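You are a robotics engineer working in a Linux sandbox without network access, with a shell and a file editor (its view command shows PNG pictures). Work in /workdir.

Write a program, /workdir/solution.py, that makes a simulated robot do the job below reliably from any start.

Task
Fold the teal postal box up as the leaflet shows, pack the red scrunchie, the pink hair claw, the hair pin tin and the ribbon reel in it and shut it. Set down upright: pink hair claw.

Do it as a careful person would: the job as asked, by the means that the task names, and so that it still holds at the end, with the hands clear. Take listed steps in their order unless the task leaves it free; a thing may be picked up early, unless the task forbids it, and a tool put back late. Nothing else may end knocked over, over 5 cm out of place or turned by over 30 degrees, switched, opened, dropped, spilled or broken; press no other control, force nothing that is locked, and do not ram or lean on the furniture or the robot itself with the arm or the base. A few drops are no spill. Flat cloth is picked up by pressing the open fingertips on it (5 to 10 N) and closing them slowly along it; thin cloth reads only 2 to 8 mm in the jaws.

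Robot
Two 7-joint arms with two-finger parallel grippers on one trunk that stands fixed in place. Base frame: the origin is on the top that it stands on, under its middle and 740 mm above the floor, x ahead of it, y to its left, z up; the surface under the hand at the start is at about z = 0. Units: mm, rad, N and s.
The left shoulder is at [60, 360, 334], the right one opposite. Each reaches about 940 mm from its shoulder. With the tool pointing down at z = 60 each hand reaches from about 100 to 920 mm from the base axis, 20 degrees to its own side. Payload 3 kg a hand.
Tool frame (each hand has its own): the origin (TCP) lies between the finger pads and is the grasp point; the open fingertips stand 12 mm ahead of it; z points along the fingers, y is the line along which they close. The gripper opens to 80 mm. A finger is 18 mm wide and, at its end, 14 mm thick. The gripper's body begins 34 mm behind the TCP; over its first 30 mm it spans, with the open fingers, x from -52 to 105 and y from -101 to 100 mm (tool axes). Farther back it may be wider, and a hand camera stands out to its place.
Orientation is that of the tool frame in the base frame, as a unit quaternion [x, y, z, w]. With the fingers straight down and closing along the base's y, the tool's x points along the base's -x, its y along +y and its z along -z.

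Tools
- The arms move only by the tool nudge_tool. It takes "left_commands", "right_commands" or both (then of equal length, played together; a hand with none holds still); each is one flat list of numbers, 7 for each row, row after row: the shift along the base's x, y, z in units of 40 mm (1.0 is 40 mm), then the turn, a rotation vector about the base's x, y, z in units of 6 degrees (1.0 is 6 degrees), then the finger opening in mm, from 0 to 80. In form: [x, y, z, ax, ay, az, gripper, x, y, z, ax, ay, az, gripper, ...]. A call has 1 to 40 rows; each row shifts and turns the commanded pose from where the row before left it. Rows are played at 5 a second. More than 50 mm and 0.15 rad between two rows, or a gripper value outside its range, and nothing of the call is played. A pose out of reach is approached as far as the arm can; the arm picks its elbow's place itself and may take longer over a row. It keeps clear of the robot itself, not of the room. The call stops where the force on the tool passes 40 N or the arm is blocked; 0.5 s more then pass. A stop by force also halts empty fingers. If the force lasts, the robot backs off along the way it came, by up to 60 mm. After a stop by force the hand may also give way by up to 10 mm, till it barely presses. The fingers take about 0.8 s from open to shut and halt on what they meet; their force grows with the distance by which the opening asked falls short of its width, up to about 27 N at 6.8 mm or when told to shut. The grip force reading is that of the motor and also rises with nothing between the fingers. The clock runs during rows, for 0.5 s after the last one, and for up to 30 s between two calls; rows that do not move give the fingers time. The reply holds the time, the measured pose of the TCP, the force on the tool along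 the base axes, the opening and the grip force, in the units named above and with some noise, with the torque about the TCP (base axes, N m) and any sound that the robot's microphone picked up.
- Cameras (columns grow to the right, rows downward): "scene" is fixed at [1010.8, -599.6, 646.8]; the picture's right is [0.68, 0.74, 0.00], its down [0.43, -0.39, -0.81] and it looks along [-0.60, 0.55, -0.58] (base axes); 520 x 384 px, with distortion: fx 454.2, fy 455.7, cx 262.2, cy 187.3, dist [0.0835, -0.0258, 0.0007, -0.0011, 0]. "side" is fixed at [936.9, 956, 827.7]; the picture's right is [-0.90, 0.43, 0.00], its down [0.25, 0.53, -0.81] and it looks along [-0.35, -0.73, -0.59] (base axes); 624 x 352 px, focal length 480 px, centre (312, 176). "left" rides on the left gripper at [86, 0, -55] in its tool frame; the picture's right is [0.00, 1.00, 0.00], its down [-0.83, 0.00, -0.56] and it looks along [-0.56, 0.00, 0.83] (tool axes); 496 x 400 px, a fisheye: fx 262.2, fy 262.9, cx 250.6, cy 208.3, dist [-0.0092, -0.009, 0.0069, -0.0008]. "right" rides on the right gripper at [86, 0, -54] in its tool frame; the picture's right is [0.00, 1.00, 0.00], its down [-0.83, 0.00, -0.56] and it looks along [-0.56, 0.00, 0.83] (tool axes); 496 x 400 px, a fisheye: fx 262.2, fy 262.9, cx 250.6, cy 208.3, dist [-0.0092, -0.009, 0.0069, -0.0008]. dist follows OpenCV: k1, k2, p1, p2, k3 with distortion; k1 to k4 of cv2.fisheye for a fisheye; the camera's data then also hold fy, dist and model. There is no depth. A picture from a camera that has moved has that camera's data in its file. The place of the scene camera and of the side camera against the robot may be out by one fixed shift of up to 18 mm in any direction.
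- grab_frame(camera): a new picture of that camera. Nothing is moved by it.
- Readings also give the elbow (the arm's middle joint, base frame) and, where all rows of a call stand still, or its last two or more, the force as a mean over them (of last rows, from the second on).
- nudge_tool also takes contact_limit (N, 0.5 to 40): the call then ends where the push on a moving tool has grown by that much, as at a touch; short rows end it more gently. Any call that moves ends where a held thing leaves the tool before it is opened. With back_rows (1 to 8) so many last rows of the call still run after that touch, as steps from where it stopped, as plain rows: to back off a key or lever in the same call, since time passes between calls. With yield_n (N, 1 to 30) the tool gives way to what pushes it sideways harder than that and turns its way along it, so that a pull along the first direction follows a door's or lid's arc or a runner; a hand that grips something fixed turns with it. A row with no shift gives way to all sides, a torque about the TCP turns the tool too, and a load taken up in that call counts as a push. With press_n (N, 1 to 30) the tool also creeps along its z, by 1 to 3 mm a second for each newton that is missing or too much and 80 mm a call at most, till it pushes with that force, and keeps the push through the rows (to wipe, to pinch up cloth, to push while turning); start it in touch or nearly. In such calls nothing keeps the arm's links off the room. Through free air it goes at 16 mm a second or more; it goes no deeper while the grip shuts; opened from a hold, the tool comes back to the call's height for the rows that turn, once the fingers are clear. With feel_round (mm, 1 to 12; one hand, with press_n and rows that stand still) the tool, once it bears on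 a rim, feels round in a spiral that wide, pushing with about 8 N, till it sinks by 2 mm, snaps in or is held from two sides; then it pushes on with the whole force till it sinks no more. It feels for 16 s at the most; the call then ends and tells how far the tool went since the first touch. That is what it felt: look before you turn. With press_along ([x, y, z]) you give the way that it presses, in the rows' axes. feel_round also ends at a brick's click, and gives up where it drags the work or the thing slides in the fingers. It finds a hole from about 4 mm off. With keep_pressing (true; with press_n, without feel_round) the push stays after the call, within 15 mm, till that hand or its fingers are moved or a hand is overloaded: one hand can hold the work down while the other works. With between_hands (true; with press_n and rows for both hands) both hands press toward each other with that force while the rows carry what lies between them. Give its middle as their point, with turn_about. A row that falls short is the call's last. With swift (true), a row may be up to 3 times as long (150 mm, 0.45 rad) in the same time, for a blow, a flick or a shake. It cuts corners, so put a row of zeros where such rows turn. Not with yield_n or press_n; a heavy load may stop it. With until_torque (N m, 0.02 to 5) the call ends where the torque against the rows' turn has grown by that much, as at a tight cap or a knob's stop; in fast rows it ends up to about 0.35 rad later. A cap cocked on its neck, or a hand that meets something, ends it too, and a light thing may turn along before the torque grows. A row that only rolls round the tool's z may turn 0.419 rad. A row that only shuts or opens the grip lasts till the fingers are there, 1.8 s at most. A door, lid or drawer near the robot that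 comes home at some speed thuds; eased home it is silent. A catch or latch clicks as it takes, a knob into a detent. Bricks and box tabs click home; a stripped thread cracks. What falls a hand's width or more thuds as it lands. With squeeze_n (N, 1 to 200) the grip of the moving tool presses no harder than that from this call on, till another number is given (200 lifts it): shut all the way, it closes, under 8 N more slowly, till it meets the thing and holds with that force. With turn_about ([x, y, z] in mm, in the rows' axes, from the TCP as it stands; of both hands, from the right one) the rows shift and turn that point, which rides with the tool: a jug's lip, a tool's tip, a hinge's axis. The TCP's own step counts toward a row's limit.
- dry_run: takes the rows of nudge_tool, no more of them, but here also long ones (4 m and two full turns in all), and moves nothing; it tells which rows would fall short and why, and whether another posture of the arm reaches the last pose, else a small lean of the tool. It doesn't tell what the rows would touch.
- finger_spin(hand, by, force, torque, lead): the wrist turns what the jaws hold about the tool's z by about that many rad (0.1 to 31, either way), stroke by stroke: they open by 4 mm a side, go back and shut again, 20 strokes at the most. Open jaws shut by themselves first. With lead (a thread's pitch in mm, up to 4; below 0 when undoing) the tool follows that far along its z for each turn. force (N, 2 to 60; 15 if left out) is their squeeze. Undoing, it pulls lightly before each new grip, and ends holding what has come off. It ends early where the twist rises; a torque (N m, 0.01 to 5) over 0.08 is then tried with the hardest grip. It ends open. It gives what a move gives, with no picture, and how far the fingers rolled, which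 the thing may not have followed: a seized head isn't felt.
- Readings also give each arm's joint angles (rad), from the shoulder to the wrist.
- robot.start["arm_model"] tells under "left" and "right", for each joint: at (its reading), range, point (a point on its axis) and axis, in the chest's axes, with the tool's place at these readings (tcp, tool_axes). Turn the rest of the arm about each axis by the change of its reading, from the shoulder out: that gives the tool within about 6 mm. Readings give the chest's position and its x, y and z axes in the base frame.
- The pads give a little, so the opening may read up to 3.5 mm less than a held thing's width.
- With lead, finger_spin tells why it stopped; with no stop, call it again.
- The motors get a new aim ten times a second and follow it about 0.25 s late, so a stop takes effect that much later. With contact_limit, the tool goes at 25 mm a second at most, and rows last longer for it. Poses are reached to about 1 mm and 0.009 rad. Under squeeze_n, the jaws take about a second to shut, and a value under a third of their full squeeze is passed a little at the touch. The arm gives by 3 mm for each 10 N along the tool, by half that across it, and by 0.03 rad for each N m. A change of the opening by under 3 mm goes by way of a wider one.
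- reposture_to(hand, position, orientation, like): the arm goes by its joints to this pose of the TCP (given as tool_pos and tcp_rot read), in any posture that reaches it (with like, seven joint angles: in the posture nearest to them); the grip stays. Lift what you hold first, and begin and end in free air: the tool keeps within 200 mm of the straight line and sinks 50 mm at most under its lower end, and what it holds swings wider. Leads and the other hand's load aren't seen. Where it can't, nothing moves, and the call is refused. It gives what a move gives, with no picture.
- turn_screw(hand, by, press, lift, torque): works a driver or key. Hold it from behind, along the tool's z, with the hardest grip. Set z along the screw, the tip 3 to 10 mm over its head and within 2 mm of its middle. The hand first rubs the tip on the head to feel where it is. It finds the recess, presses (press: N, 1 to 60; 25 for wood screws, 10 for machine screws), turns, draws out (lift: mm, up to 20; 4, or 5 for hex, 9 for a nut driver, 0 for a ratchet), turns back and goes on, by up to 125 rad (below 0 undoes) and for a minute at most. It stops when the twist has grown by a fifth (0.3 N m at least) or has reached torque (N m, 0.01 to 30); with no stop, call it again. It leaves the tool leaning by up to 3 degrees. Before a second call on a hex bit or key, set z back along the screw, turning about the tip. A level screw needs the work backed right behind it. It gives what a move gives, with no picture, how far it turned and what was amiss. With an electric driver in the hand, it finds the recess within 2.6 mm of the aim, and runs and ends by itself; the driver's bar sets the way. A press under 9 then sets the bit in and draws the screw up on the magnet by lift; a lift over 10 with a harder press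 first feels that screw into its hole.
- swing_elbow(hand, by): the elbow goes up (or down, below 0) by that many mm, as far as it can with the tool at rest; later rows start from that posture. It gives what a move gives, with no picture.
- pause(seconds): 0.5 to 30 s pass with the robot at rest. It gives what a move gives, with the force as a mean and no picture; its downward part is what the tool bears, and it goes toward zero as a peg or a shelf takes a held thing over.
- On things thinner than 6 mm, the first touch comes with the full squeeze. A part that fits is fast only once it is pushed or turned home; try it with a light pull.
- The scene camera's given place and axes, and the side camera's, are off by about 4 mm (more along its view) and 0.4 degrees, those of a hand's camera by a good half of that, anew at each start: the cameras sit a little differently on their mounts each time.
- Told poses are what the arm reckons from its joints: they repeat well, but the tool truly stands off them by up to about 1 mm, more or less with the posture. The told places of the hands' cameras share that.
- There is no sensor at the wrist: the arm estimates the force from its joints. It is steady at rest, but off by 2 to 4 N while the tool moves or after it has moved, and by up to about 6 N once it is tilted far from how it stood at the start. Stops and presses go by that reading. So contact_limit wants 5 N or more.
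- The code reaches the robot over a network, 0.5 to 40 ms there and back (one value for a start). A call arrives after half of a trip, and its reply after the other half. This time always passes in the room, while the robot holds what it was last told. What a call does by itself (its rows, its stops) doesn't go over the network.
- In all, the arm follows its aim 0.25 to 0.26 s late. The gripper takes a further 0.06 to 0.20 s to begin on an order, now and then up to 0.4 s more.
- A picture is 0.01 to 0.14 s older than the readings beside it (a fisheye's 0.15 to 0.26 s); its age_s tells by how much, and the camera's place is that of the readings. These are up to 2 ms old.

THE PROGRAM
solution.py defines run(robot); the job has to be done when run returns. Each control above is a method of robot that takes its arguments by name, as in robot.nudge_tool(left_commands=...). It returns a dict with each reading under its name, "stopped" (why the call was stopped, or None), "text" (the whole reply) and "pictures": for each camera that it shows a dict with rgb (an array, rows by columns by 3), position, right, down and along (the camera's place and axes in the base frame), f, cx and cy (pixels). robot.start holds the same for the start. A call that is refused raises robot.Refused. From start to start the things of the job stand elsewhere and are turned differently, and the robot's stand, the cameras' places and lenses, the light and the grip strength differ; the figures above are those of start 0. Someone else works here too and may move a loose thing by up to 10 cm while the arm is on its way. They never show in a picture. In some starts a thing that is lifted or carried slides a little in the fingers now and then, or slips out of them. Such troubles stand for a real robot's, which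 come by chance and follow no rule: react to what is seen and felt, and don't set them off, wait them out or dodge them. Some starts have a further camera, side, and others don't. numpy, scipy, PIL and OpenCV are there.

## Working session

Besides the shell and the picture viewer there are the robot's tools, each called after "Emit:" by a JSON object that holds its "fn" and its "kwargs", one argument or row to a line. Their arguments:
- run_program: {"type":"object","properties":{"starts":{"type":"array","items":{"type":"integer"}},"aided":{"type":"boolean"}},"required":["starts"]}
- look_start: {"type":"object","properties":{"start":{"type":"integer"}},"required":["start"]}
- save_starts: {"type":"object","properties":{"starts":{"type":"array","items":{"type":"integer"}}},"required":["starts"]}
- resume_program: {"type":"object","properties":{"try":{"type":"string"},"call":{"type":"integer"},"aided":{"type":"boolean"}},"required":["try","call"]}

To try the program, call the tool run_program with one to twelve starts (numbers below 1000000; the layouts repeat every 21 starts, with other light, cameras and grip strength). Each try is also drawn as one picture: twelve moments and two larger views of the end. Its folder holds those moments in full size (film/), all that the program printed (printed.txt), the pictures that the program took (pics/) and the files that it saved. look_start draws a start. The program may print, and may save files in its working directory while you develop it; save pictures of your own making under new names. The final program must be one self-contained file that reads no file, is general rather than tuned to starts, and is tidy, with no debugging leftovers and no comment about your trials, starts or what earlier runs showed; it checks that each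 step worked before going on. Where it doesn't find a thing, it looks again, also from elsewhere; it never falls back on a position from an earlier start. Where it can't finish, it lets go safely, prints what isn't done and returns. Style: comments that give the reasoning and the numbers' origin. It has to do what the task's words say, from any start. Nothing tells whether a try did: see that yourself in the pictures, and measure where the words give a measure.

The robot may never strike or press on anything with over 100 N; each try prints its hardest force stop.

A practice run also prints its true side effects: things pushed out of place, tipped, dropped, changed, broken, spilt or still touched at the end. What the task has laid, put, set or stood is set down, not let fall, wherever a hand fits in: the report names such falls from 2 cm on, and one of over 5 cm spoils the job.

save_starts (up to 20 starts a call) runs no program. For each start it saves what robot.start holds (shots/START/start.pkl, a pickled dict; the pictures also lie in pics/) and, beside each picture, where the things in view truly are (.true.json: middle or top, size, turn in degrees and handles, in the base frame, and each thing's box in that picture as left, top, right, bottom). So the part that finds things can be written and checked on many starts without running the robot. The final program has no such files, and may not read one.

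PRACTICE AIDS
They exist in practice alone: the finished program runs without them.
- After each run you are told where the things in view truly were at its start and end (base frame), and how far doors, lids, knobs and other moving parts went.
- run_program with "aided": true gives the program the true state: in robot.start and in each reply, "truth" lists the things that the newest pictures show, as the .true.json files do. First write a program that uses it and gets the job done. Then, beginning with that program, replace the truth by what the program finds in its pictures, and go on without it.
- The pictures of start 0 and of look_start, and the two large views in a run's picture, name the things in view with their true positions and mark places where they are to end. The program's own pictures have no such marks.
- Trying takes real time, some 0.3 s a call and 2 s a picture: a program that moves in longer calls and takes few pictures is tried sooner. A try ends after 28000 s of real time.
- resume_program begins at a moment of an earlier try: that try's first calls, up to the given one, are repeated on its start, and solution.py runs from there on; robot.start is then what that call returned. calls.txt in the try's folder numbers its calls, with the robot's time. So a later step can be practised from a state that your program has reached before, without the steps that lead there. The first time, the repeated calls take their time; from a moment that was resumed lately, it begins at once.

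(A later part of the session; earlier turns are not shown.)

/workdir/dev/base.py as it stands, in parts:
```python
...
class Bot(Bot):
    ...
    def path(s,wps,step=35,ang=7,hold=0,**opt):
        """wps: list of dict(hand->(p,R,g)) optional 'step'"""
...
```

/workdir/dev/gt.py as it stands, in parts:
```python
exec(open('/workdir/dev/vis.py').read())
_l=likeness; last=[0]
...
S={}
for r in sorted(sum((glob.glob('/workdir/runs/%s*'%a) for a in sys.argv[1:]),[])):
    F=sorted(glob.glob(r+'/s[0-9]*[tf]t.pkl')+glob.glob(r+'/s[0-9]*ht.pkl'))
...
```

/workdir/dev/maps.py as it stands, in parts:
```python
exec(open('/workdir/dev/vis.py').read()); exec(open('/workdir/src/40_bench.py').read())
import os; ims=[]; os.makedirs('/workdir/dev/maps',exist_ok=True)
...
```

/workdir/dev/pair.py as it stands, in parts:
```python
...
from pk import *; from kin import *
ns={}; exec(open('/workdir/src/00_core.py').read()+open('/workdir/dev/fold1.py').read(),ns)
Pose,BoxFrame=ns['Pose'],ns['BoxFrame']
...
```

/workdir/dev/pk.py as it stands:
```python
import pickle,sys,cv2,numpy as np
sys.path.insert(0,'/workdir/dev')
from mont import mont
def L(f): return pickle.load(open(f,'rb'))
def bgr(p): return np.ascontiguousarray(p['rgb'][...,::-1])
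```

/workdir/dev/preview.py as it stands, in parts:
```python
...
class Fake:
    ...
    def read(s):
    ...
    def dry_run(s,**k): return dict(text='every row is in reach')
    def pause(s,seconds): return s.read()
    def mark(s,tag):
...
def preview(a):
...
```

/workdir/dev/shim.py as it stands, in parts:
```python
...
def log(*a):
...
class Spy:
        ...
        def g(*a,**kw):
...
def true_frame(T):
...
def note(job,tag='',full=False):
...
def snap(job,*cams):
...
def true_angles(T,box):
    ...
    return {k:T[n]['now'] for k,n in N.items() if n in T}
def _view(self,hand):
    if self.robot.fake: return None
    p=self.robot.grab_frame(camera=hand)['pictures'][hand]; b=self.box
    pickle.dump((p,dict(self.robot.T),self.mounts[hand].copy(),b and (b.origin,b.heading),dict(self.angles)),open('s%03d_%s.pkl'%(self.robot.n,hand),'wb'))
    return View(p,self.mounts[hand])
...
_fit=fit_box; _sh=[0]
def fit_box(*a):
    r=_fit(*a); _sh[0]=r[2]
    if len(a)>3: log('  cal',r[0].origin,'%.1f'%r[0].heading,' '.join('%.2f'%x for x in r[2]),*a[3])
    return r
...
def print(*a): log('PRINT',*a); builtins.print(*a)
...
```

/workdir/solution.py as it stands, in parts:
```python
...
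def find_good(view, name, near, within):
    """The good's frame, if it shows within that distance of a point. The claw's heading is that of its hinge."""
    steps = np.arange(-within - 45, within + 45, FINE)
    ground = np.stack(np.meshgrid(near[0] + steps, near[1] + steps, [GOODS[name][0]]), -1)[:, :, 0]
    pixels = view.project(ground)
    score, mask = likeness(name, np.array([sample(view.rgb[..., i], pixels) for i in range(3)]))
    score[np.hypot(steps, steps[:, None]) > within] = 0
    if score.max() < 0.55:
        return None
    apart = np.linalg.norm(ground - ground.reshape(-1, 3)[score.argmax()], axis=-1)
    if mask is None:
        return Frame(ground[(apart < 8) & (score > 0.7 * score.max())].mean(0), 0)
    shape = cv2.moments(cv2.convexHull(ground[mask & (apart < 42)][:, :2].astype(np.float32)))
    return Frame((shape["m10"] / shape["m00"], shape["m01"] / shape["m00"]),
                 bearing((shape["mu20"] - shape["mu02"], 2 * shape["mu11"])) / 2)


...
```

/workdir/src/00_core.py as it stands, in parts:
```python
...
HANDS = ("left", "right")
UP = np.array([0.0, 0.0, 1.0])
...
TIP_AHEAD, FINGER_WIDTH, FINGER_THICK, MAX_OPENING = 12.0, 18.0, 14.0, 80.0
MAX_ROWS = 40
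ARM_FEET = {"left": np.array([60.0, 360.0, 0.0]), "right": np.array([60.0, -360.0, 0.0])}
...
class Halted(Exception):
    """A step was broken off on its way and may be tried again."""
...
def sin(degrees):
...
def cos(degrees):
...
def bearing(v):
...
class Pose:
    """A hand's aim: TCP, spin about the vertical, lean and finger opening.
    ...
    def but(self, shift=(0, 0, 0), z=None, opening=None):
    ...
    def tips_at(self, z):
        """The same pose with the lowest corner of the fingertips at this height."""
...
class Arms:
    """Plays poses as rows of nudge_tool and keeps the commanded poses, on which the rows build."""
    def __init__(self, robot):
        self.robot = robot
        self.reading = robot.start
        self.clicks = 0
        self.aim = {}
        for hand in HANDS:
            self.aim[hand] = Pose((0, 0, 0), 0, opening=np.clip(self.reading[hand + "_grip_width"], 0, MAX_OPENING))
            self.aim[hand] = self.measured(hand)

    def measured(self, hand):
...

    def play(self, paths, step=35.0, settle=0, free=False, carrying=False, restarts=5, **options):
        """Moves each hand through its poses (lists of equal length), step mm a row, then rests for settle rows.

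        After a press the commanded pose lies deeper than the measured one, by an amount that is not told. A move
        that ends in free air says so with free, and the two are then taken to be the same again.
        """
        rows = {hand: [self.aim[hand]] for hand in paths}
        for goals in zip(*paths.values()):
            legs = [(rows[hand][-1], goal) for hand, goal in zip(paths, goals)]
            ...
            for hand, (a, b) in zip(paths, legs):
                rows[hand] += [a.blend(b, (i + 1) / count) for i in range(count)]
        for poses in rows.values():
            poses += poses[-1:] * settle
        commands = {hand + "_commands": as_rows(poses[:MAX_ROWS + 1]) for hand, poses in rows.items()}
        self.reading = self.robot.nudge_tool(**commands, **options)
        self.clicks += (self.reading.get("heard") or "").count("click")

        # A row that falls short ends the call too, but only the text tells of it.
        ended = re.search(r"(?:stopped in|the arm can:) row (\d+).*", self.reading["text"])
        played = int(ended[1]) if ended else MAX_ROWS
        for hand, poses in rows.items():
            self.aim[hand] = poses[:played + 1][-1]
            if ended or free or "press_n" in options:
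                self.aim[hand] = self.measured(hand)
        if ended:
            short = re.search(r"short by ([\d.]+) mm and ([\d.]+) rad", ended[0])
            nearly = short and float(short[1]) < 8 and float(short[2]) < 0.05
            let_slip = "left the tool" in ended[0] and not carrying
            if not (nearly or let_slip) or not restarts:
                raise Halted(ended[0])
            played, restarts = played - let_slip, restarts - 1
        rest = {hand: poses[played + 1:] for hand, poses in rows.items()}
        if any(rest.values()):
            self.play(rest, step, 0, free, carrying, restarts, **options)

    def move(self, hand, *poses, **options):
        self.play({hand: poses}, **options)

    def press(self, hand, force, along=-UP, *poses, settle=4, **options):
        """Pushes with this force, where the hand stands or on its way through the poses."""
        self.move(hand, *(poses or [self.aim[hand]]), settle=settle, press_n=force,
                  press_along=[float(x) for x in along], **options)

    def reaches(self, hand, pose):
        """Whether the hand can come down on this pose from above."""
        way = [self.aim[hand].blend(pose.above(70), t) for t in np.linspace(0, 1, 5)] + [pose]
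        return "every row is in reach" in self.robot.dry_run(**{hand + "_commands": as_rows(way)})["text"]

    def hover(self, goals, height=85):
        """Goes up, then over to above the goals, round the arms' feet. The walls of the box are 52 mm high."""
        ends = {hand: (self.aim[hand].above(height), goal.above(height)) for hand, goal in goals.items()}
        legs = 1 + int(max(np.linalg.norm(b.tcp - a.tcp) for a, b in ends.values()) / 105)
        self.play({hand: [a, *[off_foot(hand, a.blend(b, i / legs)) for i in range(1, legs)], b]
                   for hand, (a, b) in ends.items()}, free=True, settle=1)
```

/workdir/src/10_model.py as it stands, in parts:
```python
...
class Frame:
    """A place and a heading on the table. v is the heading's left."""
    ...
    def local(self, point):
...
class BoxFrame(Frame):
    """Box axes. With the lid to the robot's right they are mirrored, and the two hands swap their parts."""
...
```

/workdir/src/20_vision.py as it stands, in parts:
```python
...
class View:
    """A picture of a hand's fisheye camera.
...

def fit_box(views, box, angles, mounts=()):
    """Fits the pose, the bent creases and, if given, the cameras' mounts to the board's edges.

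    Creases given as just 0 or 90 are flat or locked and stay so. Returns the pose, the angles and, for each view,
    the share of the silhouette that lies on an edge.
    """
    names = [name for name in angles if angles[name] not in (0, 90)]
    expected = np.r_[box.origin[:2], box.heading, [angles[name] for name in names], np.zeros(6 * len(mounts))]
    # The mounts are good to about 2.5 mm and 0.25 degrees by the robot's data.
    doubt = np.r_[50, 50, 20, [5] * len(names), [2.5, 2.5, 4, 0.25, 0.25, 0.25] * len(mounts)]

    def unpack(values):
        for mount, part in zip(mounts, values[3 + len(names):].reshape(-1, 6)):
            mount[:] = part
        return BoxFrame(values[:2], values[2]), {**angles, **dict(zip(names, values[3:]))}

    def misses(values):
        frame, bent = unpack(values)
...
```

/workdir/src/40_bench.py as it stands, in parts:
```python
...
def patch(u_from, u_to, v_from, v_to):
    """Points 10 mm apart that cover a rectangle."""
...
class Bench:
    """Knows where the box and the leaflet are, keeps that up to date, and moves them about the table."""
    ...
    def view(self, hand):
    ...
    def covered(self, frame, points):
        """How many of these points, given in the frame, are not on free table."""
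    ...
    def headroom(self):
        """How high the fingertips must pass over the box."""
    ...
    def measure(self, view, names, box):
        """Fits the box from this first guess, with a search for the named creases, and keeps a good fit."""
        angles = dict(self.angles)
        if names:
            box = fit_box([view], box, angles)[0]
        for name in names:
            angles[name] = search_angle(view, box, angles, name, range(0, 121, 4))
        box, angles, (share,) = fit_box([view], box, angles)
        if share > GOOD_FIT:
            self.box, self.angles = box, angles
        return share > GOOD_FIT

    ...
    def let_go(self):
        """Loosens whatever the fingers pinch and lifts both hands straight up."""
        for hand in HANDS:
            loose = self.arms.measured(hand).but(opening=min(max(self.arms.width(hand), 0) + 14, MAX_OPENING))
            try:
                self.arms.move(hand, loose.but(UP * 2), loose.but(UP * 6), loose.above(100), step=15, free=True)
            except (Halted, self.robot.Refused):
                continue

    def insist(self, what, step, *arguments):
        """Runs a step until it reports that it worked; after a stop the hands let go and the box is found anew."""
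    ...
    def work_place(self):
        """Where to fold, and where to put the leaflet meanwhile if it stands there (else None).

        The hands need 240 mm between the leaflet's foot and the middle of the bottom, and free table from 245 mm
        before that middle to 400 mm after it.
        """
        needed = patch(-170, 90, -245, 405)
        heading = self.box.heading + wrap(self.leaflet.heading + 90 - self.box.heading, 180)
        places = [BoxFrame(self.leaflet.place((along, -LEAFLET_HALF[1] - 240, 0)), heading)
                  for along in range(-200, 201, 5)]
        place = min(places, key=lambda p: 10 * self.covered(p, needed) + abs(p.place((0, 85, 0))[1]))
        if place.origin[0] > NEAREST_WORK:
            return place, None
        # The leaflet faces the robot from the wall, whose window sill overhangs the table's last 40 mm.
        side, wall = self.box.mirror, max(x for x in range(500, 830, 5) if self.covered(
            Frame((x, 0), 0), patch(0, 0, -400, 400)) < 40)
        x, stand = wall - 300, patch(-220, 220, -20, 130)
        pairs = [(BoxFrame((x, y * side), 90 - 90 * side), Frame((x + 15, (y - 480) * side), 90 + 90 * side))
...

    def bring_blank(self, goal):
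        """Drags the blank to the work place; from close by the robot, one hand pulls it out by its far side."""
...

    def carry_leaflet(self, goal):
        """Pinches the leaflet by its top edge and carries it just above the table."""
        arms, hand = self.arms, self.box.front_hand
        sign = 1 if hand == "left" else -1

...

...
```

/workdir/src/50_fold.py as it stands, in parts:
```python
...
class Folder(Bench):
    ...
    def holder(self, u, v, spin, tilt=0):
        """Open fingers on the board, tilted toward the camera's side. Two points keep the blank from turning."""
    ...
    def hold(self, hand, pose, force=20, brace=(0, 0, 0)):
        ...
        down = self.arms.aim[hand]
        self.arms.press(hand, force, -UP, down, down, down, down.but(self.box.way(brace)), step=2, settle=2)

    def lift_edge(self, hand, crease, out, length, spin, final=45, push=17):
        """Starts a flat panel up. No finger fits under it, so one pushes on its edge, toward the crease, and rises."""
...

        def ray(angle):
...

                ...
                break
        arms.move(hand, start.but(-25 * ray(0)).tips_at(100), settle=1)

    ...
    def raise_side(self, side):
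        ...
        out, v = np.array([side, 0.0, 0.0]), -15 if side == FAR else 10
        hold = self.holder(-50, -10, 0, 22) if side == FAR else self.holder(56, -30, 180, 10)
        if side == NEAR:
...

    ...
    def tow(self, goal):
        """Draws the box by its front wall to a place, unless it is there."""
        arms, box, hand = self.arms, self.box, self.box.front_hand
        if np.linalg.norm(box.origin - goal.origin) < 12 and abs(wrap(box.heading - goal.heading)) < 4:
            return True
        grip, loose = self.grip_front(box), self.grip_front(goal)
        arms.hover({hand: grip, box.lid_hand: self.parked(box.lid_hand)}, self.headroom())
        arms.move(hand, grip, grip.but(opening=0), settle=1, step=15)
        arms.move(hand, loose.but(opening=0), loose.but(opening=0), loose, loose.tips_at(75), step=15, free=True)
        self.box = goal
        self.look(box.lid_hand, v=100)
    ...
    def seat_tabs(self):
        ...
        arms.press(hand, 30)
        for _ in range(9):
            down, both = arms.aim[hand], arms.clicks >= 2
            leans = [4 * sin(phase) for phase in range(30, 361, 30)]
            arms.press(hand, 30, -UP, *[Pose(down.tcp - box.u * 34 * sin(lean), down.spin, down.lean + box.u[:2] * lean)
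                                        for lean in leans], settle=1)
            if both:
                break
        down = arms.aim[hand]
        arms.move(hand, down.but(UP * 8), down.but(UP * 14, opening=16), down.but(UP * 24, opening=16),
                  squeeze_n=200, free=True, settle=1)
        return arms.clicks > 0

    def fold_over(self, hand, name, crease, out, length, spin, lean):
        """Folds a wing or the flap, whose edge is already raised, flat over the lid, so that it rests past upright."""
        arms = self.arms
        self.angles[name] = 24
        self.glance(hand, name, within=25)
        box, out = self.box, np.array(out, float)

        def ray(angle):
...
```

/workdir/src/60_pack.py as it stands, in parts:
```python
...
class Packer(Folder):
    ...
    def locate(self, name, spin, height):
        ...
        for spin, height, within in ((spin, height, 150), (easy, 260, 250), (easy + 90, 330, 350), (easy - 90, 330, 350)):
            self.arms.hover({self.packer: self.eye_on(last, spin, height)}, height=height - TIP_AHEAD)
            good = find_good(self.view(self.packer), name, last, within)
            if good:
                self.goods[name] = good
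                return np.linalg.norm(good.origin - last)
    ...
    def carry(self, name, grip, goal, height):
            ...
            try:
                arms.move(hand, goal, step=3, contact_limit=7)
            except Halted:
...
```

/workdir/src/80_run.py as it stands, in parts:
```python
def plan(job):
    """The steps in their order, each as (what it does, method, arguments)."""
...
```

```bash
cd /workdir; python3 - <<'E'
import sys; sys.path.insert(0,'dev'); from sub import *
s=open('src/00_core.py').read(); a=s.index("        # A row that falls short ends the call too"); b=s.index("    def move(self")
s=s[:a]+'''        # A row that falls short ends the call too, but only the text tells of it.
        ended = re.search(r"(?:stopped in|the arm can:) row (\\d+).*", self.reading["text"])
        played = int(ended[1]) if ended else MAX_ROWS
        for hand, poses in rows.items():
            self.aim[hand] = poses[:played + 1][-1]
            self.holding.pop(hand, None)
        halted = ended and not (restarts and self.harmless(ended[0], carrying))
        for hand in HANDS:
            if self.reading["stopped"] or hand in rows and (ended or free or "press_n" in options):
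                self.aim[hand] = self.measured(hand)
        if halted:
            raise Halted(ended[0])
        if self.reading["stopped"]:
            played -= 1
            for hand, force in list(self.holding.items()):
                self.press(hand, force, settle=6, restarts=restarts - 1)
                self.holding[hand] = force
        elif ended and "press_n" in options:
            return
        rest = {hand: poses[played + 1:] for hand, poses in rows.items()}
        if any(rest.values()):
            self.play(rest, step, 0, free, carrying, restarts - bool(ended), **options)

    def harmless(self, report, carrying):
        """Whether a call that has ended early may be taken up again."""
        short = re.search(r"short by ([\\d.]+) mm and ([\\d.]+) rad", report)
        if short:
            return float(short[1]) < 8 and float(short[2]) < 0.05
        if "left the tool" in report:
            return not carrying
        # Fingertips that slip on the board give a jolt of force. A hand that has run into something lags its aim:
        # 40 N bend the arm by 6 mm or more.
        hand = HANDS["right hand" in report]
        return np.linalg.norm(self.measured(hand).tcp - self.aim[hand].tcp) < 4

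'''+s[b:]
s=s.replace("        self.aim = {}\n","        self.aim = {}\n        self.holding = {}  # the force of a hand that holds the board down; any stop takes it off\n").replace("restarts=5","restarts=4")
s+='''
    def raise_elbow(self, hand):
        """An elbow sinks outward as its arm dodges the other one, and does not come back by itself."""
        joints, pose = self.reading[hand + "_joint angles"], self.aim[hand]
        if abs(joints[2]) < 0.8:
            return
        swing, spin = np.radians([bearing(pose.tcp - ARM_FEET[hand]), pose.spin]) * (1 if hand == "right" else -1)
        upright = [swing, joints[1] * np.cos(joints[2]), 0, joints[3], 0, joints[5], swing - spin]
        try:
            self.reading = self.robot.reposture_to(hand=hand, position=pose.tcp.tolist(), like=list(map(float, upright)),
                                                   orientation=Rotation.from_matrix(pose.axes).as_quat().tolist())
            self.aim[hand] = self.measured(hand)
        except self.robot.Refused:
            pass  # There is no room for it here; the arm works on as it is.
'''
open('src/00_core.py','w').write(s)
sub('40','''self.headroom())
        return self.view(hand)''','''self.headroom())
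        for each in HANDS:
            self.arms.raise_elbow(each)
        return self.view(hand)''')
sub('40','''lifts both hands straight up."""
        for hand in HANDS:''','''lifts both hands straight up, one that holds the board last."""
        for hand in sorted(HANDS, key=lambda hand: hand in self.arms.holding):''')
sub('40',"box = fit_box([view], box, angles)[0]","box = fit_box([view], box, angles, loose=names)[0]")
sub('20',"def fit_box(views, box, angles, mounts=()):","def fit_box(views, box, angles, mounts=(), loose=()):")
sub('20',"are flat or locked and stay so. Returns the pose, the angles and, for each view,\n    the share","are flat or locked and stay so; of the loose ones little is known. Returns the\n    pose, the angles and, for each view, the share")
sub('20',"if angles[name] not in (0, 90)]","if angles[name] not in (0, 90) or name in loose]")
sub('20',"np.r_[50, 50, 20, [5] * len(names), [2.5","np.r_[10, 10, 10, [40 if name in loose else 5 for name in names], [2.5")
sub('30',"score.max() < 0.55","score.max() < 0.5")
sub('60','''height=height - TIP_AHEAD)
''','''height=height - TIP_AHEAD)
            if height > 100:
                self.arms.raise_elbow(self.packer)
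''')
sub('60',"arms.move(hand, goal, step=3, contact_limit=7)","arms.move(hand, goal, step=3, restarts=0, contact_limit=7)")
sub('50',"step=2, settle=2)\n","step=2, settle=2)\n        self.arms.holding[hand] = force\n")
sub('50',"self.holder(-50, -10, 0, 22)","self.holder(-75, 10, -50, 15)")
sub('50',"arms.move(hand, start.but(-25 * ray(0)).tips_at(100), settle=1)","arms.move(hand, start.tips_at(75), settle=1)")
sub('50','''        for _ in range(9):
            down, both = arms.aim[hand], arms.clicks >= 2
            leans = [4 * sin(phase) for phase in range(30, 361, 30)]
            arms.press(hand, 30, -UP, *[Pose(down.tcp - box.u * 34 * sin(lean), down.spin, down.lean + box.u[:2] * lean)
                                        for lean in leans], settle=1)
            if both:
                break
        down = arms.aim[hand]
        arms.move(hand, down.but(UP * 8), down.but(UP * 14, opening=16), down.but(UP * 24, opening=16),
                  squeeze_n=200, free=True, settle=1)
        return arms.clicks > 0
''','''        for _ in range(9):
            self.rock_palm()
            if arms.clicks >= 2:
                break
        # The pinch holds the tabs a little beyond their slots; let go, they sink the last millimetre.
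        arms.move(hand, arms.aim[hand].but(UP * 3, opening=16), squeeze_n=200, settle=3)
        arms.press(hand, 30)
        self.rock_palm()
        arms.move(hand, arms.aim[hand].but(UP * 24), step=8, free=True, settle=1)
        return arms.clicks > 0

    def rock_palm(self):
        """Tips the front hand by 4 degrees either way along the rim, about its palm, 34 mm behind the TCP."""
        hand, across = self.box.front_hand, self.box.u
        down = self.arms.aim[hand]
        self.arms.press(hand, 30, -UP, *[Pose(down.tcp - across * 34 * sin(lean), down.spin, down.lean + across[:2] * lean,
                                              down.opening) for lean in 4 * sin(np.arange(30, 361, 30))], settle=1)
''')
sub('50',"arms, box, hand = self.arms, self.box, self.box.front_hand\n        double_wall","arms, hand = self.arms, self.box.front_hand\n        double_wall")
sub('dev/shim.py',"def fit_box(*a):\n    r=_fit(*a)","def fit_box(*a,**k):\n    r=_fit(*a,**k)")
sub('dev/preview.py',"    def pause(","    def reposture_to(s,**k): return s.read()\n    def pause(")
open('dev/shim.py','a').write('''_re=Arms.raise_elbow
def _r(self,hand):
    a=self.reading; _re(self,hand); b=self.reading; k=hand+'_joint angles'
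    if abs(a[k][2])>=.8: log('  elbow',self.robot.n,hand,np.array(a[k])[:3],np.array(b[k])[[0,1,2,4]],'%.1fs'%(b['t']-a['t']))
Arms.raise_elbow=_r
''')
E
cat > dev/ft.py <<'E'
# refit all logged measures
exec(open('/workdir/dev/vis.py').read()); import re
for f in ['/workdir/src/40_bench.py','/workdir/src/50_fold.py','/workdir/src/60_pack.py']: exec(open(f).read())
s=open('/workdir/dev/shim.py').read(); exec(s[:s.index('def _view')])
E=[]
for r in sorted(sum((glob.glob('/workdir/runs/%s*'%a) for a in sys.argv[1:]),[])):
    for l in open(r+'/log.txt'):
        m=re.match(r'#(\d+) t\d+ glance:(\w+) \S+ box .* err (\S+) (\S+) \S+ (.*)',l)
        if not m: continue
        p,T,mo,b,A=L(glob.glob(r+'/s%03d_*'%int(m[1]))[0]); j=Bench.__new__(Bench); j.box=BoxFrame(*b); j.angles=A
        w=m[5].split()[:1]; names=[n for n in A if [n if isinstance(n,str) else n[0]]==w][-1:]
        ok=j.measure(View(p,mo),names,j.box); f=true_frame(T); e=f.local(j.box.origin)[:2]; old=np.array([float(m[3]),float(m[4])]); E.append([*abs(e),*abs(old)])
        if abs(e-old).max()>1.5 or not ok: print(r[-10:],m[1],m[2],ok,e,old,[(j.angles[n],true_angles(T,f).get(n)) for n in names])
print(np.mean(E,0),np.max(E,0))
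E
python3 dev/ft.py 077; sh dev/mk < tmp/body; ARMS=20 python3 dev/preview.py 5 12 2 16 | cut -c1-700; python3 - <<'E'
import numpy as np,cv2,glob
ims=[]
for k in (2,6,7,16,8,19):
    m=np.load('/workdir/dev/maps/%d.npy'%k); im=cv2.cvtColor(((1-m)*255).astype(np.uint8),cv2.COLOR_GRAY2BGR)
    for y in range(-1000,1001,200): cv2.line(im,((y+1100)//5,0),((y+1100)//5,340),(0,0,255) if y==0 else (0,160,0))
    for x in range(-400,1201,200): cv2.line(im,(0,(x+400)//5),(440,(x+400)//5),(0,0,255) if x==0 else (0,160,0))
    im=np.ascontiguousarray(im[::-1,::-1]); cv2.putText(im,str(k),(5,20),0,.7,(255,255,0)); ims.append(im)
cv2.imwrite('/workdir/tmp/a.png',np.vstack([np.hstack(ims[:3]),np.hstack(ims[3:])]))
E
```

```text
077_start0 254 fold_flap True [ 2.8 -2.3] [ 0.9 -2.3] [(0.0, 0.2)]
077_start2 118 raise_side True [-0.6  4.1] [-0.5  2.1] [(np.float64(38.731582332332664), 29.6)]
077_start5 42 raise_side True [-1.3 -1.3] [-5.6 -1.6] [(np.float64(8.908822272435222), 6.9)]
077_start5 300 fold_flap True [ 0.2 -4.1] [ -1.5 -17.5] [(np.float64(21.809246933855444), 20.0)]
077_start5 308 fold_flap True [ 0.3 -4.2] [ -1.1 -17.6] [(np.float64(21.607825083521206), 20.0)]
[1.3 1.7 1.4 2.2] [ 3.7  4.4  5.6 17.6]
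5 t=506 work 525 73 5 farside:raise_side arms=8@938; farside:lift_edge arms=16@898; nearside:raise_side arms=6@938; nearside:hold arms=1@884; nearside:lift_edge arms=11@909; fronwall:roll_front arms=-19@1033; fronwall:square_sides arms=13@1064; fronwall:hold arms=-19@881; fronwall:seat_tabs arms=-6@1074; fronwall:rock_palm arms=-6@1102; theflap:fold_over arms=12@1120; thelid:shut arms=7@1229
12 t=507 work 515 55 -3 farside:raise_side arms=13@938; nearside:raise_side arms=7@938; nearside:hold arms=4@884; nearside:lift_edge arms=11@909; fronwall:roll_front arms=-19@1033; fronwall:square_sides arms=13@1064; fronwall:hold arms=-19@881; fronwall:seat_tabs arms=-6@1074; fronwall:rock_palm arms=-6@1102; nearwing:hold arms=17@884; theflap:fold_over arms=17@1120; thelid:shut arms=7@1229
2 t=608 work 485 -50 180 nearside:raise_side arms=6@938; nearside:hold arms=3@884; nearside:lift_edge arms=11@909; fronwall:roll_front arms=3@1025; fronwall:square_sides arms=13@1064; fronwall:hold arms=11@881; fronwall:rock_palm arms=19@1102; theflap:fold_over arms=13@1120; thelid:shut arms=7@1229; leafback:carry_leaflet lelbow=-1@848
16 t=609 work 435 -50 180 nearside:raise_side arms=-2@949 rj7=0@949; nearside:hold arms=3@884; nearside:lift_edge arms=11@909; fronwall:roll_front lj7=0@1025 arms=4@1025 lREACH=-1@1025; fronwall:square_sides arms=13@1064; fronwall:hold arms=11@881; fronwall:rock_palm arms=19@1102; theflap:fold_over arms=11@1120; thelid:shut arms=7@1229; leafplac:view_box lpole=-10@711; leafback:carry_leaflet lelbow=-4@848
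```

View /workdir/tmp/a.png

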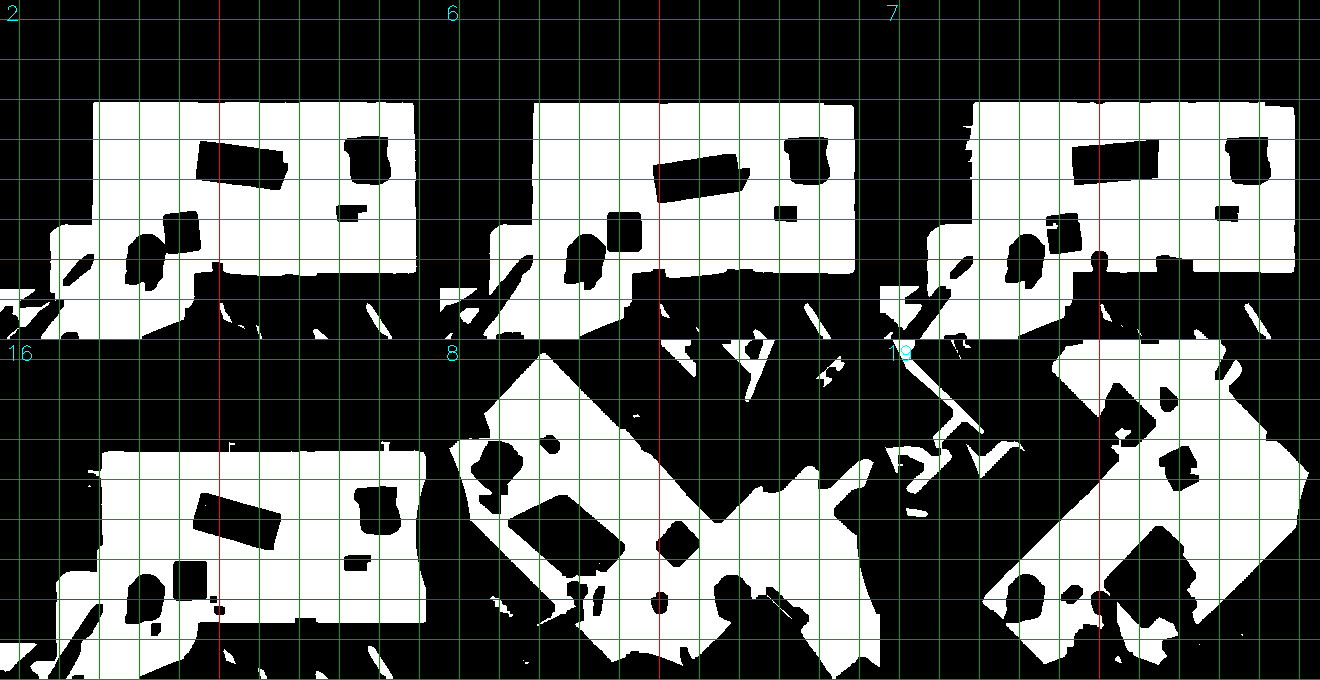

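```bash
cd /workdir; python3 - <<'E'
import sys; sys.path.insert(0,'dev'); from sub import *
s=open('src/40_bench.py').read(); a=s.index("        x, stand = wall - 300"); b=s.index("    def bring_blank")
s=s[:a]+'''        stands = [Frame((wall - 285, -y * side), 90 + 90 * side) for y in range(330, 531, 10)]
        stand = min(stands, key=lambda s: 10 * self.covered(s, patch(-220, 220, -20, 130)) - abs(s.origin[1]))
        return BoxFrame((wall - 300, side * max(50, 480 - abs(stand.origin[1]))), 90 - 90 * side), stand

'''+s[b:]; open('src/40_bench.py','w').write(s)
E
cat > tmp/body <<'E'
    job.robot.strict=False; t0=time.time()
    try:
        for s in plan(job):
            job.insist(*s)
            if job.robot.bad>25: return
    except Unfinished as e: print('FAILED',e)
    snap(job,'scene'); note(job,'end real %d'%(time.time()-t0),True)
E
sh dev/mk < tmp/body; ARMS=0 python3 dev/preview.py 2 16 | cut -c1-700
```

```text
2 t=607 work 485 -50 180 
16 t=609 work 435 -50 180 nearside:raise_side rj7=0@948 arms=-2@948; fronwall:roll_front lj7=0@1024 lREACH=-1@1024; leafplac:view_box lpole=-10@711; leafback:carry_leaflet lelbow=-4@847
```

Emit:
{"fn": "run_program", "kwargs": {
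  "starts": [2,5],
  "aided": true
}}

```text
start 2: the program ran to its end; ended at 888 s after 414 calls; force stops 2, the hardest at 40 N; side effects: none; picture: runs/078_start2/film.png
truly, at the start (base frame, mm): teal postal box middle [70.0, -178.0, 2.0], turned 177.0 degrees; red scrunchie middle [102.0, 140.0, 14.0], its own corners [[78.0, 154.0, 14.0], [85.0, 118.0, 13.0], [128.0, 125.0, 13.0], [123.0, 159.0, 14.0]], 71% lying open; teal postal box inside top [70.0, -179.0, 3.0], turned 177.0 degrees; pink hair claw middle [93.0, 221.0, 19.0], turned -83.0 degrees; hair pin tin middle [182.0, 232.0, 14.0], turned -83.0 degrees; ribbon reel middle [192.0, 150.0, 15.0], turned -83.0 degrees; box leaflet middle [470.0, -99.0, 133.0], turned -98.0 degrees
truly, at the end (base frame, mm): teal postal box middle [492.0, 38.0, 2.0], turned 180.0 degrees; red scrunchie middle [528.0, 77.0, 12.0], its own corners [[548.0, 96.0, 13.0], [511.0, 99.0, 13.0], [506.0, 56.0, 12.0], [540.0, 52.0, 13.0]], 70% lying open; teal postal box inside top [492.0, 37.0, 3.0], turned 180.0 degrees; pink hair claw middle [454.0, 77.0, 18.0], turned -46.0 degrees; hair pin tin middle [530.0, -2.0, 13.0], turned -87.0 degrees; ribbon reel middle [456.0, 1.0, 14.0], turned -173.0 degrees; teal postal box lid flap middle [492.0, 3.0, 199.0], turned to 98.4 degrees (shut 90.0, open 0.0); teal postal box lid middle [492.0, -50.0, 125.0], turned to 59.1 degrees (shut 90.0, open 0.0); teal postal box right lid wing middle [408.0, -31.0, 121.0], turned to 98.4 degrees (shut 90.0, open 0.0); teal postal box left lid wing middle [577.0, -31.0, 121.0], turned to 96.1 degrees (shut 90.0, open 0.0); teal postal box back wall middle [492.0, -73.0, 22.0], turned to 54.4 degrees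 (shut 90.0, open 0.0); teal postal box left back ear middle [556.0, -55.0, 26.0], turned to 89.1 degrees (shut 90.0, open 0.0); teal postal box right back ear middle [428.0, -55.0, 26.0], turned to 90.2 degrees (shut 90.0, open 0.0); teal postal box wall top middle [492.0, 132.0, 51.0], turned to 84.7 degrees (shut 90.0, open 0.0); teal postal box right side middle [401.0, 38.0, 26.0], turned to 90.3 degrees (shut 90.0, open 0.0); teal postal box left side middle [583.0, 38.0, 26.0], turned to 90.3 degrees (shut 90.0, open 0.0)
truly, parts that move: teal postal box left front ear turns from 90 (shut) to 0 (open) degrees: -0 at the start, -14.7 to 147.4 on the way, 89.6 at the end; teal postal box left side turns from 90 (shut) to 0 (open) degrees: 0 at the start, -0.1 to 141.6 on the way, 90.3 at the end; teal postal box left back ear turns from 90 (shut) to 0 (open) degrees: 0 at the start, -14.7 to 149.3 on the way, 89.1 at the end; teal postal box back wall turns from 90 (shut) to 0 (open) degrees: -0 at the start, -0.8 to 54.4 on the way, 54.4 at the end; teal postal box front wall turns from 90 (shut) to 0 (open) degrees: -0 at the start, -0.5 to 90.6 on the way, 89.4 at the end; teal postal box wall top turns from 90 (shut) to 0 (open) degrees: -0 at the start, -0.3 to 89 on the way, 84.7 at the end; teal postal box inner wall turns from 90 (shut) to 0 (open) degrees: 0 at the start, 0 to 111.2 on the way, 94.4 at the end; teal postal box right side turns from 90 (shut) to 0 (open) degrees: -0 at the start, -0 to 138.9 on the way, 90.3 at the end
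shutting the lid: stopped in row 3 (left hand): the force on the tool passed its limit at 40 N (the readings are from after the stop); the commanded pose is now the measured one
FAILED the box was lost from sight

start 5: the program ran to its end; ended at 756 s after 366 calls; force stops 2, the hardest at 40 N; side effects: none; picture: runs/078_start5/film.png
truly, at the start (base frame, mm): teal postal box middle [462.0, 61.0, 2.0], turned 10.0 degrees; red scrunchie middle [485.0, -225.0, 14.0], its own corners [[508.0, -242.0, 14.0], [505.0, -206.0, 13.0], [461.0, -208.0, 13.0], [462.0, -242.0, 14.0]], 72% lying open; teal postal box inside top [462.0, 62.0, 3.0], turned 10.0 degrees; pink hair claw middle [485.0, -307.0, 19.0], turned 90.0 degrees; hair pin tin middle [395.0, -307.0, 14.0], turned 90.0 degrees; ribbon reel middle [395.0, -225.0, 15.0], turned 90.0 degrees; order tray middle [440.0, -266.0, 6.0], turned 90.0 degrees; teal postal box right side middle [576.0, 82.0, 2.0], turned to 0.0 degrees (shut 90.0, open 0.0); teal postal box right front ear middle [598.0, -39.0, 2.0], turned to -0.0 degrees (shut 90.0, open 0.0); teal postal box front wall middle [484.0, -59.0, 2.0], turned to -0.0 degrees (shut 90.0, open 0.0); teal postal box wall top middle [489.0, -86.0, 2.0], turned to -0.0 degrees (shut 90.0, open 0.0); teal postal box right back ear middle [554.0, 200.0, 2.0], turned to 0.0 degrees (shut 90.0, open 0.0); teal postal box inner wall middle [494.0, -113.0, 2.0], turned to 0.0 degrees (shut 90.0, open 0.0); teal postal box back wall middle [440.0, 180.0, 2.0], turned to -0.0 degrees (shut 90.0, open 0.0); teal postal box left side middle [348.0, 39.0, 2.0], turned to 0.0 degrees (shut 90.0, open 0.0); teal postal box left front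 ear middle [370.0, -81.0, 2.0], turned to -0.0 degrees (shut 90.0, open 0.0)
truly, at the end (base frame, mm): teal postal box middle [539.0, -7.0, 2.0], turned 4.0 degrees; red scrunchie middle [485.0, -225.0, 14.0], its own corners [[508.0, -242.0, 14.0], [505.0, -206.0, 13.0], [461.0, -208.0, 13.0], [462.0, -242.0, 14.0]], 72% lying open; teal postal box inside top [539.0, -6.0, 3.0], turned 4.0 degrees; pink hair claw middle [485.0, -307.0, 19.0], turned 90.0 degrees; hair pin tin middle [395.0, -307.0, 14.0], turned 90.0 degrees; ribbon reel middle [478.0, -26.0, 14.0], turned 158.0 degrees; teal postal box left side middle [447.0, -14.0, 26.0], turned to 88.9 degrees (shut 90.0, open 0.0); teal postal box left front ear middle [483.0, -105.0, 27.0], turned to 89.6 degrees (shut 90.0, open 0.0); teal postal box wall top middle [545.0, -101.0, 51.0], turned to 81.2 degrees (shut 90.0, open 0.0); teal postal box inner wall middle [545.0, -97.0, 27.0], turned to 97.8 degrees (shut 90.0, open 0.0); teal postal box front wall middle [545.0, -104.0, 26.0], turned to 89.5 degrees (shut 90.0, open 0.0); teal postal box left back ear middle [468.0, 82.0, 27.0], turned to 89.4 degrees (shut 90.0, open 0.0); teal postal box right front ear middle [608.0, -96.0, 27.0], turned to 89.6 degrees (shut 90.0, open 0.0); teal postal box back wall middle [531.0, 108.0, 17.0], turned to 39.8 degrees (shut 90.0, open 0.0); teal postal box right side middle [631.0, -1.0, 26.0], turned to 88.9 degrees (shut 90.0, open 0.0); teal postal box right back ear middle [597.0, 91.0, 27.0], turned to 88.7 degrees (shut 90.0, open 0.0)
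truly, parts that move: teal postal box right side turns from 90 (shut) to 0 (open) degrees: 0 at the start, 0 to 139.9 on the way, 88.9 at the end; teal postal box right front ear turns from 90 (shut) to 0 (open) degrees: -0 at the start, -11.1 to 147.3 on the way, 89.6 at the end; teal postal box front wall turns from 90 (shut) to 0 (open) degrees: -0 at the start, -0.1 to 90.6 on the way, 89.5 at the end; teal postal box wall top turns from 90 (shut) to 0 (open) degrees: -0 at the start, -0.4 to 87.9 on the way, 81.2 at the end; teal postal box right back ear turns from 90 (shut) to 0 (open) degrees: 0 at the start, -11 to 148.7 on the way, 88.7 at the end; teal postal box inner wall turns from 90 (shut) to 0 (open) degrees: 0 at the start, 0 to 124.4 on the way, 97.8 at the end; teal postal box back wall turns from 90 (shut) to 0 (open) degrees: -0 at the start, -0.5 to 39.8 on the way, 39.8 at the end; teal postal box left side turns from 90 (shut) to 0 (open) degrees: 0 at the start, 0 to 138.3 on the way, 88.9 at the end
folding the flap: stopped in row 10 (left hand): the arm was blocked (arm near the other arm); the commanded pose is now the measured one
packing the ribbon reel: the arm can: row 15 (row 15: the arm would meet the other arm; short by 14.0 mm and 0.087 rad)
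packing the ribbon reel: the arm can: row 1 (row 1: the arm would meet the other arm; short by 31.0 mm and 0.0 rad)
packing the ribbon reel: the arm can: row 1 (row 1: the arm would meet the other arm; short by 31.0 mm and 0.0 rad)
packing the ribbon reel: the arm can: row 1 (row 1: the arm would meet the other arm; short by 30.0 mm and 0.0 rad)
packing the ribbon reel: the arm can: row 1 (row 1: the arm would meet the other arm; short by 30.0 mm and 0.0 rad)
packing the ribbon reel: the arm can: row 1 (row 1: the arm would meet the other arm; short by 30.0 mm and 0.0 rad)
packing the ribbon reel: the arm can: row 1 (row 1: the arm would meet the other arm; short by 30.0 mm and 0.0 rad)
packing the ribbon reel: the arm can: row 1 (row 1: the arm would meet the other arm; short by 30.0 mm and 0.0 rad)
FAILED the ribbon reel could not be packed
```

```bash
cd /workdir; cat > dev/brief <<'E'
cd /workdir/runs; r=${1:--}; [ $r = - ] && r=$(ls | tail -1 | cut -c1-3); for d in $r*; do echo "== $d"; grep -v "would fall short\|  cal \|^PRINT.*stopped in" $d/log.txt | python3 -c "
import sys,re
o=''
for l in sys.stdin:
    m=re.match(r'#(\d+) t\d+ (\w)\w+:(\w+) (\S+) box (\S+) (\S+) (\S+)(?: err (\S+) (\S+) \S+)? (.*)',l); g=re.match(r'#(\d+) t\d+ .*?(\w+) \[.*moved (\d+)',l)
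    if m and 'BAD' not in l and max(abs(float(m[8] or 0)),abs(float(m[9] or 0)))<4.5: o+='%s%s:%s '%(m[2],m[1],(m[3][-5:]+' ' if m[2]=='l' and not m[10].strip() else '')+m[10].strip()+(' @%s,%s'%(m[5],m[6]) if m[2]=='l' else ''))
    elif g and int(g[3])<10: o+='%s:%s '%(g[1],g[2][:5])
    else: o+='\n'+l.strip().replace('out of reach, approached as far as the arm can: ','')[:160]+'\n'
print(o.replace('\n\n','\n').strip())"; done
E
sh dev/brief
```

```text
== 078_start2
l36:blank  @483,-48 
elbow 48 left [-0.   0.4  1. ] [ 0.9  0.2 -0.  -0.2] 2.4s
g51:side 0/0 g68:side 36/35 l75:side 87/84 @481,-47 g79:side 1/0 g96:side 33/29 
elbow 103 right [-0.4 -0.2  1. ] [ 0.4 -0.1  0.2 -0.2] 2.1s
l104:side 85/82 @483,-49 g107: l120:ear 81/79 ear 84/79 @482,-48 g123: l140:ear 84/85 ear 84/86 @479,-51 g143: g160:inner 11/10 
STOP 175 stopped in row 3 (left hand): the held thing left the tool
STOP 177 stopped in row 5 (left hand): the held thing left the tool
TXT 185 heard: click, click
l196:tow  @488,31 g200:wing 0/0 g217:wing 29/27 l226:wing 102/98 @490,34 g230:wing 0/2 g247:wing 31/29 l256:wing 96/96 @486,32 g260:flap 0/0 g272:flap 21/19 
elbow 281 right [-1.8  0.1  2.3] [ 0.3 -0.1  0.2 -0.2] 4.3s
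l282:flap 101/99 @492,30 
#296 t698 look:raise_back 0.43 box 492 30 179.4 err 1.2 -0.2 -0.3 back 40/40 BAD
l298:back 39/39 @489,29 l300:back 40/40 @489,30 303:reel 306:reel 315:reel 317:tin 320:tin 329:tin 
elbow 331 right [0.4 0.2 1.1] [ 0.4  0.2  1.1 -0.3] 0.0s
332:scrun 335:scrun 344:scrun 
elbow 346 right [0.2 0.3 1.3] [ 0.2  0.3  1.3 -0.5] 0.0s
#347 t770 pink hair claw [101.1 233. ] moved 18 err [1.1 1. ] z 19.0 tilt 0 1
354:claw 
elbow 365 right [0.1 0.6 1.2] [ 1.3  0.2  0.  -0. ] 2.7s
366:claw 369:claw 378:claw l380:back 40/40 @489,31 l397:lid 4/56 @489,29 
STOP 404 stopped in row 3 (left hand): the force on the tool passed its limit at 40 N
STOP 405 stopped in row 2 (left hand): the force on the tool passed its limit at 40 N
elbow 408 right [ 1.2 -0.4 -1.1] [ 0.1 -0.2 -0.1 -0. ] 2.5s
#409 t881 look:insist 0.12 box 489 29 -180.0 err -2.5 9.5 0.0  BAD
#411 t884 look:insist 0.37 box 489 29 -180.0 err -2.4 9.4 0.1  BAD
#413 t888 look:insist 0.39 box 489 29 -180.0 err -2.5 9.5 0.0  BAD
PRINT FAILED the box was lost from sight
#414 t888 end real 957 box 492 38 0.0 LS90 RS90 LFE90 RFE90 LBE89 RBE90 FW89 WT85 IW94 BW54 LID59 LW96 RW98 FL98 |F -2 50 402.0 f 1 0 -0 g80 |K 18 380 245.8 f 0
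== 078_start5
#13 t25 look:bring_blank 0.74 box 529 69 5.1 err 0.5 -4.9 -0.2
g27:side 0/0 
#44 t80 glance:raise_side 0.89 box 521 69 4.3 err -4.7 -2.0 0.0 side 38/36
l51:side 86/83 @524,71 g55:side 0/0 
STOP 68 stopped in row 4 (left hand): the force on the tool passed its limit at 40 N
g74:side 27/24 l81:side 86/82 @536,73 g84: l97:ear 79/79 ear 84/79 @535,75 g100: l117:ear 93/86 ear 84/87 @535,72 g120: g137:inner 14/20 
TXT 161 heard: click, click
l172:tow  @530,-12 g176:wing 0/0 
STOP 186 stopped in row 1 (left hand): the force on the tool passed its limit at 40 N
g190:wing 0/1 l199:wing 61/1 @535,-12 g203:wing 0/1 g220:wing 27/24 l229:wing 102/97 @537,-12 g233:wing 0/1 g245:wing 24/22 
elbow 254 left [-0.5 -0.2  0.9] [ 0.3 -0.1  0.1 -0.2] 2.0s
l255:wing 94/96 @533,-9 g259:flap 0/1 
STOP 268 stopped in row 9 (right hand): the arm was blocked (hand on something outside)
TXT 268 the left forearm leant on something, up to 12 N
TXT 269 the right forearm leant on something, up to 12 N
TXT 270 the right forearm leant on something, up to 12 N
STOP 275 stopped in row 10 (left hand): the arm was blocked (arm near the other arm)
TXT 275 the left forearm leant on something, up to 8 N
l279:nsist  @537,-6 g283:flap 0/0 g295:flap 21/18 l304:flap 101/99 @538,-8 
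#318 t705 look:raise_back 0.42 box 538 -8 3.7 err -0.5 -0.9 -0.3 back 40/40 BAD
l320:back 39/39 @537,-9 
#322 t712 look:all_packed 0.43 box 537 -9 3.6 err -2.2 -1.3 -0.3 back 39/40 BAD
l324:back 39/39 @537,-9 327:reel 330:reel 
TXT 335 right hand row 15 (row 15: the arm would meet the other arm; short by 14.0 mm and 0.087 rad)
PRINT packing the ribbon reel: the arm can: row 15 (row 15: the arm would meet the other arm; short by 14.0 mm and 0.087 rad)
TXT 337 right hand row 3 (row 3: the arm would meet the other arm; short by 11.0 mm and 0.0 rad)
TXT 338 right hand row 1 (row 1: the arm would meet the other arm; short by 31.0 mm and 0.0 rad)
PRINT packing the ribbon reel: the arm can: row 1 (row 1: the arm would meet the other arm; short by 31.0 mm and 0.0 rad)
TXT 340 right hand row 2 (row 2: the arm would meet the other arm; short by 4.0 mm and 0.0 rad)
TXT 341 right hand row 1 (row 1: the arm would meet the other arm; short by 15.0 mm and 0.0 rad)
TXT 342 right hand row 1 (row 1: the arm would meet the other arm; short by 31.0 mm and 0.0 rad)
PRINT packing the ribbon reel: the arm can: row 1 (row 1: the arm would meet the other arm; short by 31.0 mm and 0.0 rad)
TXT 344 right hand row 2 (row 2: the arm would meet the other arm; short by 4.0 mm and 0.0 rad)
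TXT 345 right hand row 1 (row 1: the arm would meet the other arm; short by 14.0 mm and 0.0 rad)
TXT 346 right hand row 1 (row 1: the arm would meet the other arm; short by 30.0 mm and 0.0 rad)
PRINT packing the ribbon reel: the arm can: row 1 (row 1: the arm would meet the other arm; short by 30.0 mm and 0.0 rad)
TXT 348 right hand row 2 (row 2: the arm would meet the other arm; short by 4.0 mm and 0.0 rad)
TXT 349 right hand row 1 (row 1: the arm would meet the other arm; short by 14.0 mm and 0.0 rad)
TXT 350 right hand row 1 (row 1: the arm would meet the other arm; short by 30.0 mm and 0.0 rad)
PRINT packing the ribbon reel: the arm can: row 1 (row 1: the arm would meet the other arm; short by 30.0 mm and 0.0 rad)
TXT 352 right hand row 2 (row 2: the arm would meet the other arm; short by 4.0 mm and 0.0 rad)
TXT 353 right hand row 1 (row 1: the arm would meet the other arm; short by 14.0 mm and 0.0 rad)
TXT 354 right hand row 1 (row 1: the arm would meet the other arm; short by 30.0 mm and 0.0 rad)
PRINT packing the ribbon reel: the arm can: row 1 (row 1: the arm would meet the other arm; short by 30.0 mm and 0.0 rad)
TXT 356 right hand row 2 (row 2: the arm would meet the other arm; short by 4.0 mm and 0.0 rad)
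TXT 357 right hand row 1 (row 1: the arm would meet the other arm; short by 14.0 mm and 0.0 rad)
TXT 358 right hand row 1 (row 1: the arm would meet the other arm; short by 30.0 mm and 0.0 rad)
PRINT packing the ribbon reel: the arm can: row 1 (row 1: the arm would meet the other arm; short by 30.0 mm and 0.0 rad)
TXT 360 right hand row 2 (row 2: the arm would meet the other arm; short by 4.0 mm and 0.0 rad)
TXT 361 right hand row 1 (row 1: the arm would meet the other arm; short by 14.0 mm and 0.0 rad)
TXT 362 right hand row 1 (row 1: the arm would meet the other arm; short by 30.0 mm and 0.0 rad)
PRINT packing the ribbon reel: the arm can: row 1 (row 1: the arm would meet the other arm; short by 30.0 mm and 0.0 rad)
TXT 364 right hand row 2 (row 2: the arm would meet the other arm; short by 4.0 mm and 0.0 rad)
TXT 365 right hand row 1 (row 1: the arm would meet the other arm; short by 13.0 mm and 0.0 rad)
PRINT FAILED the ribbon reel could not be packed
#366 t756 end real 799 box 539 -7 4.0 LS89 RS89 LFE90 RFE90 LBE89 RBE89 FW90 WT81 IW98 BW40 LID15 LW97 RW96 FL88 |F -63 -16 78.7 f -2 2 0 g80 |K -3 40 333.9 f -
```

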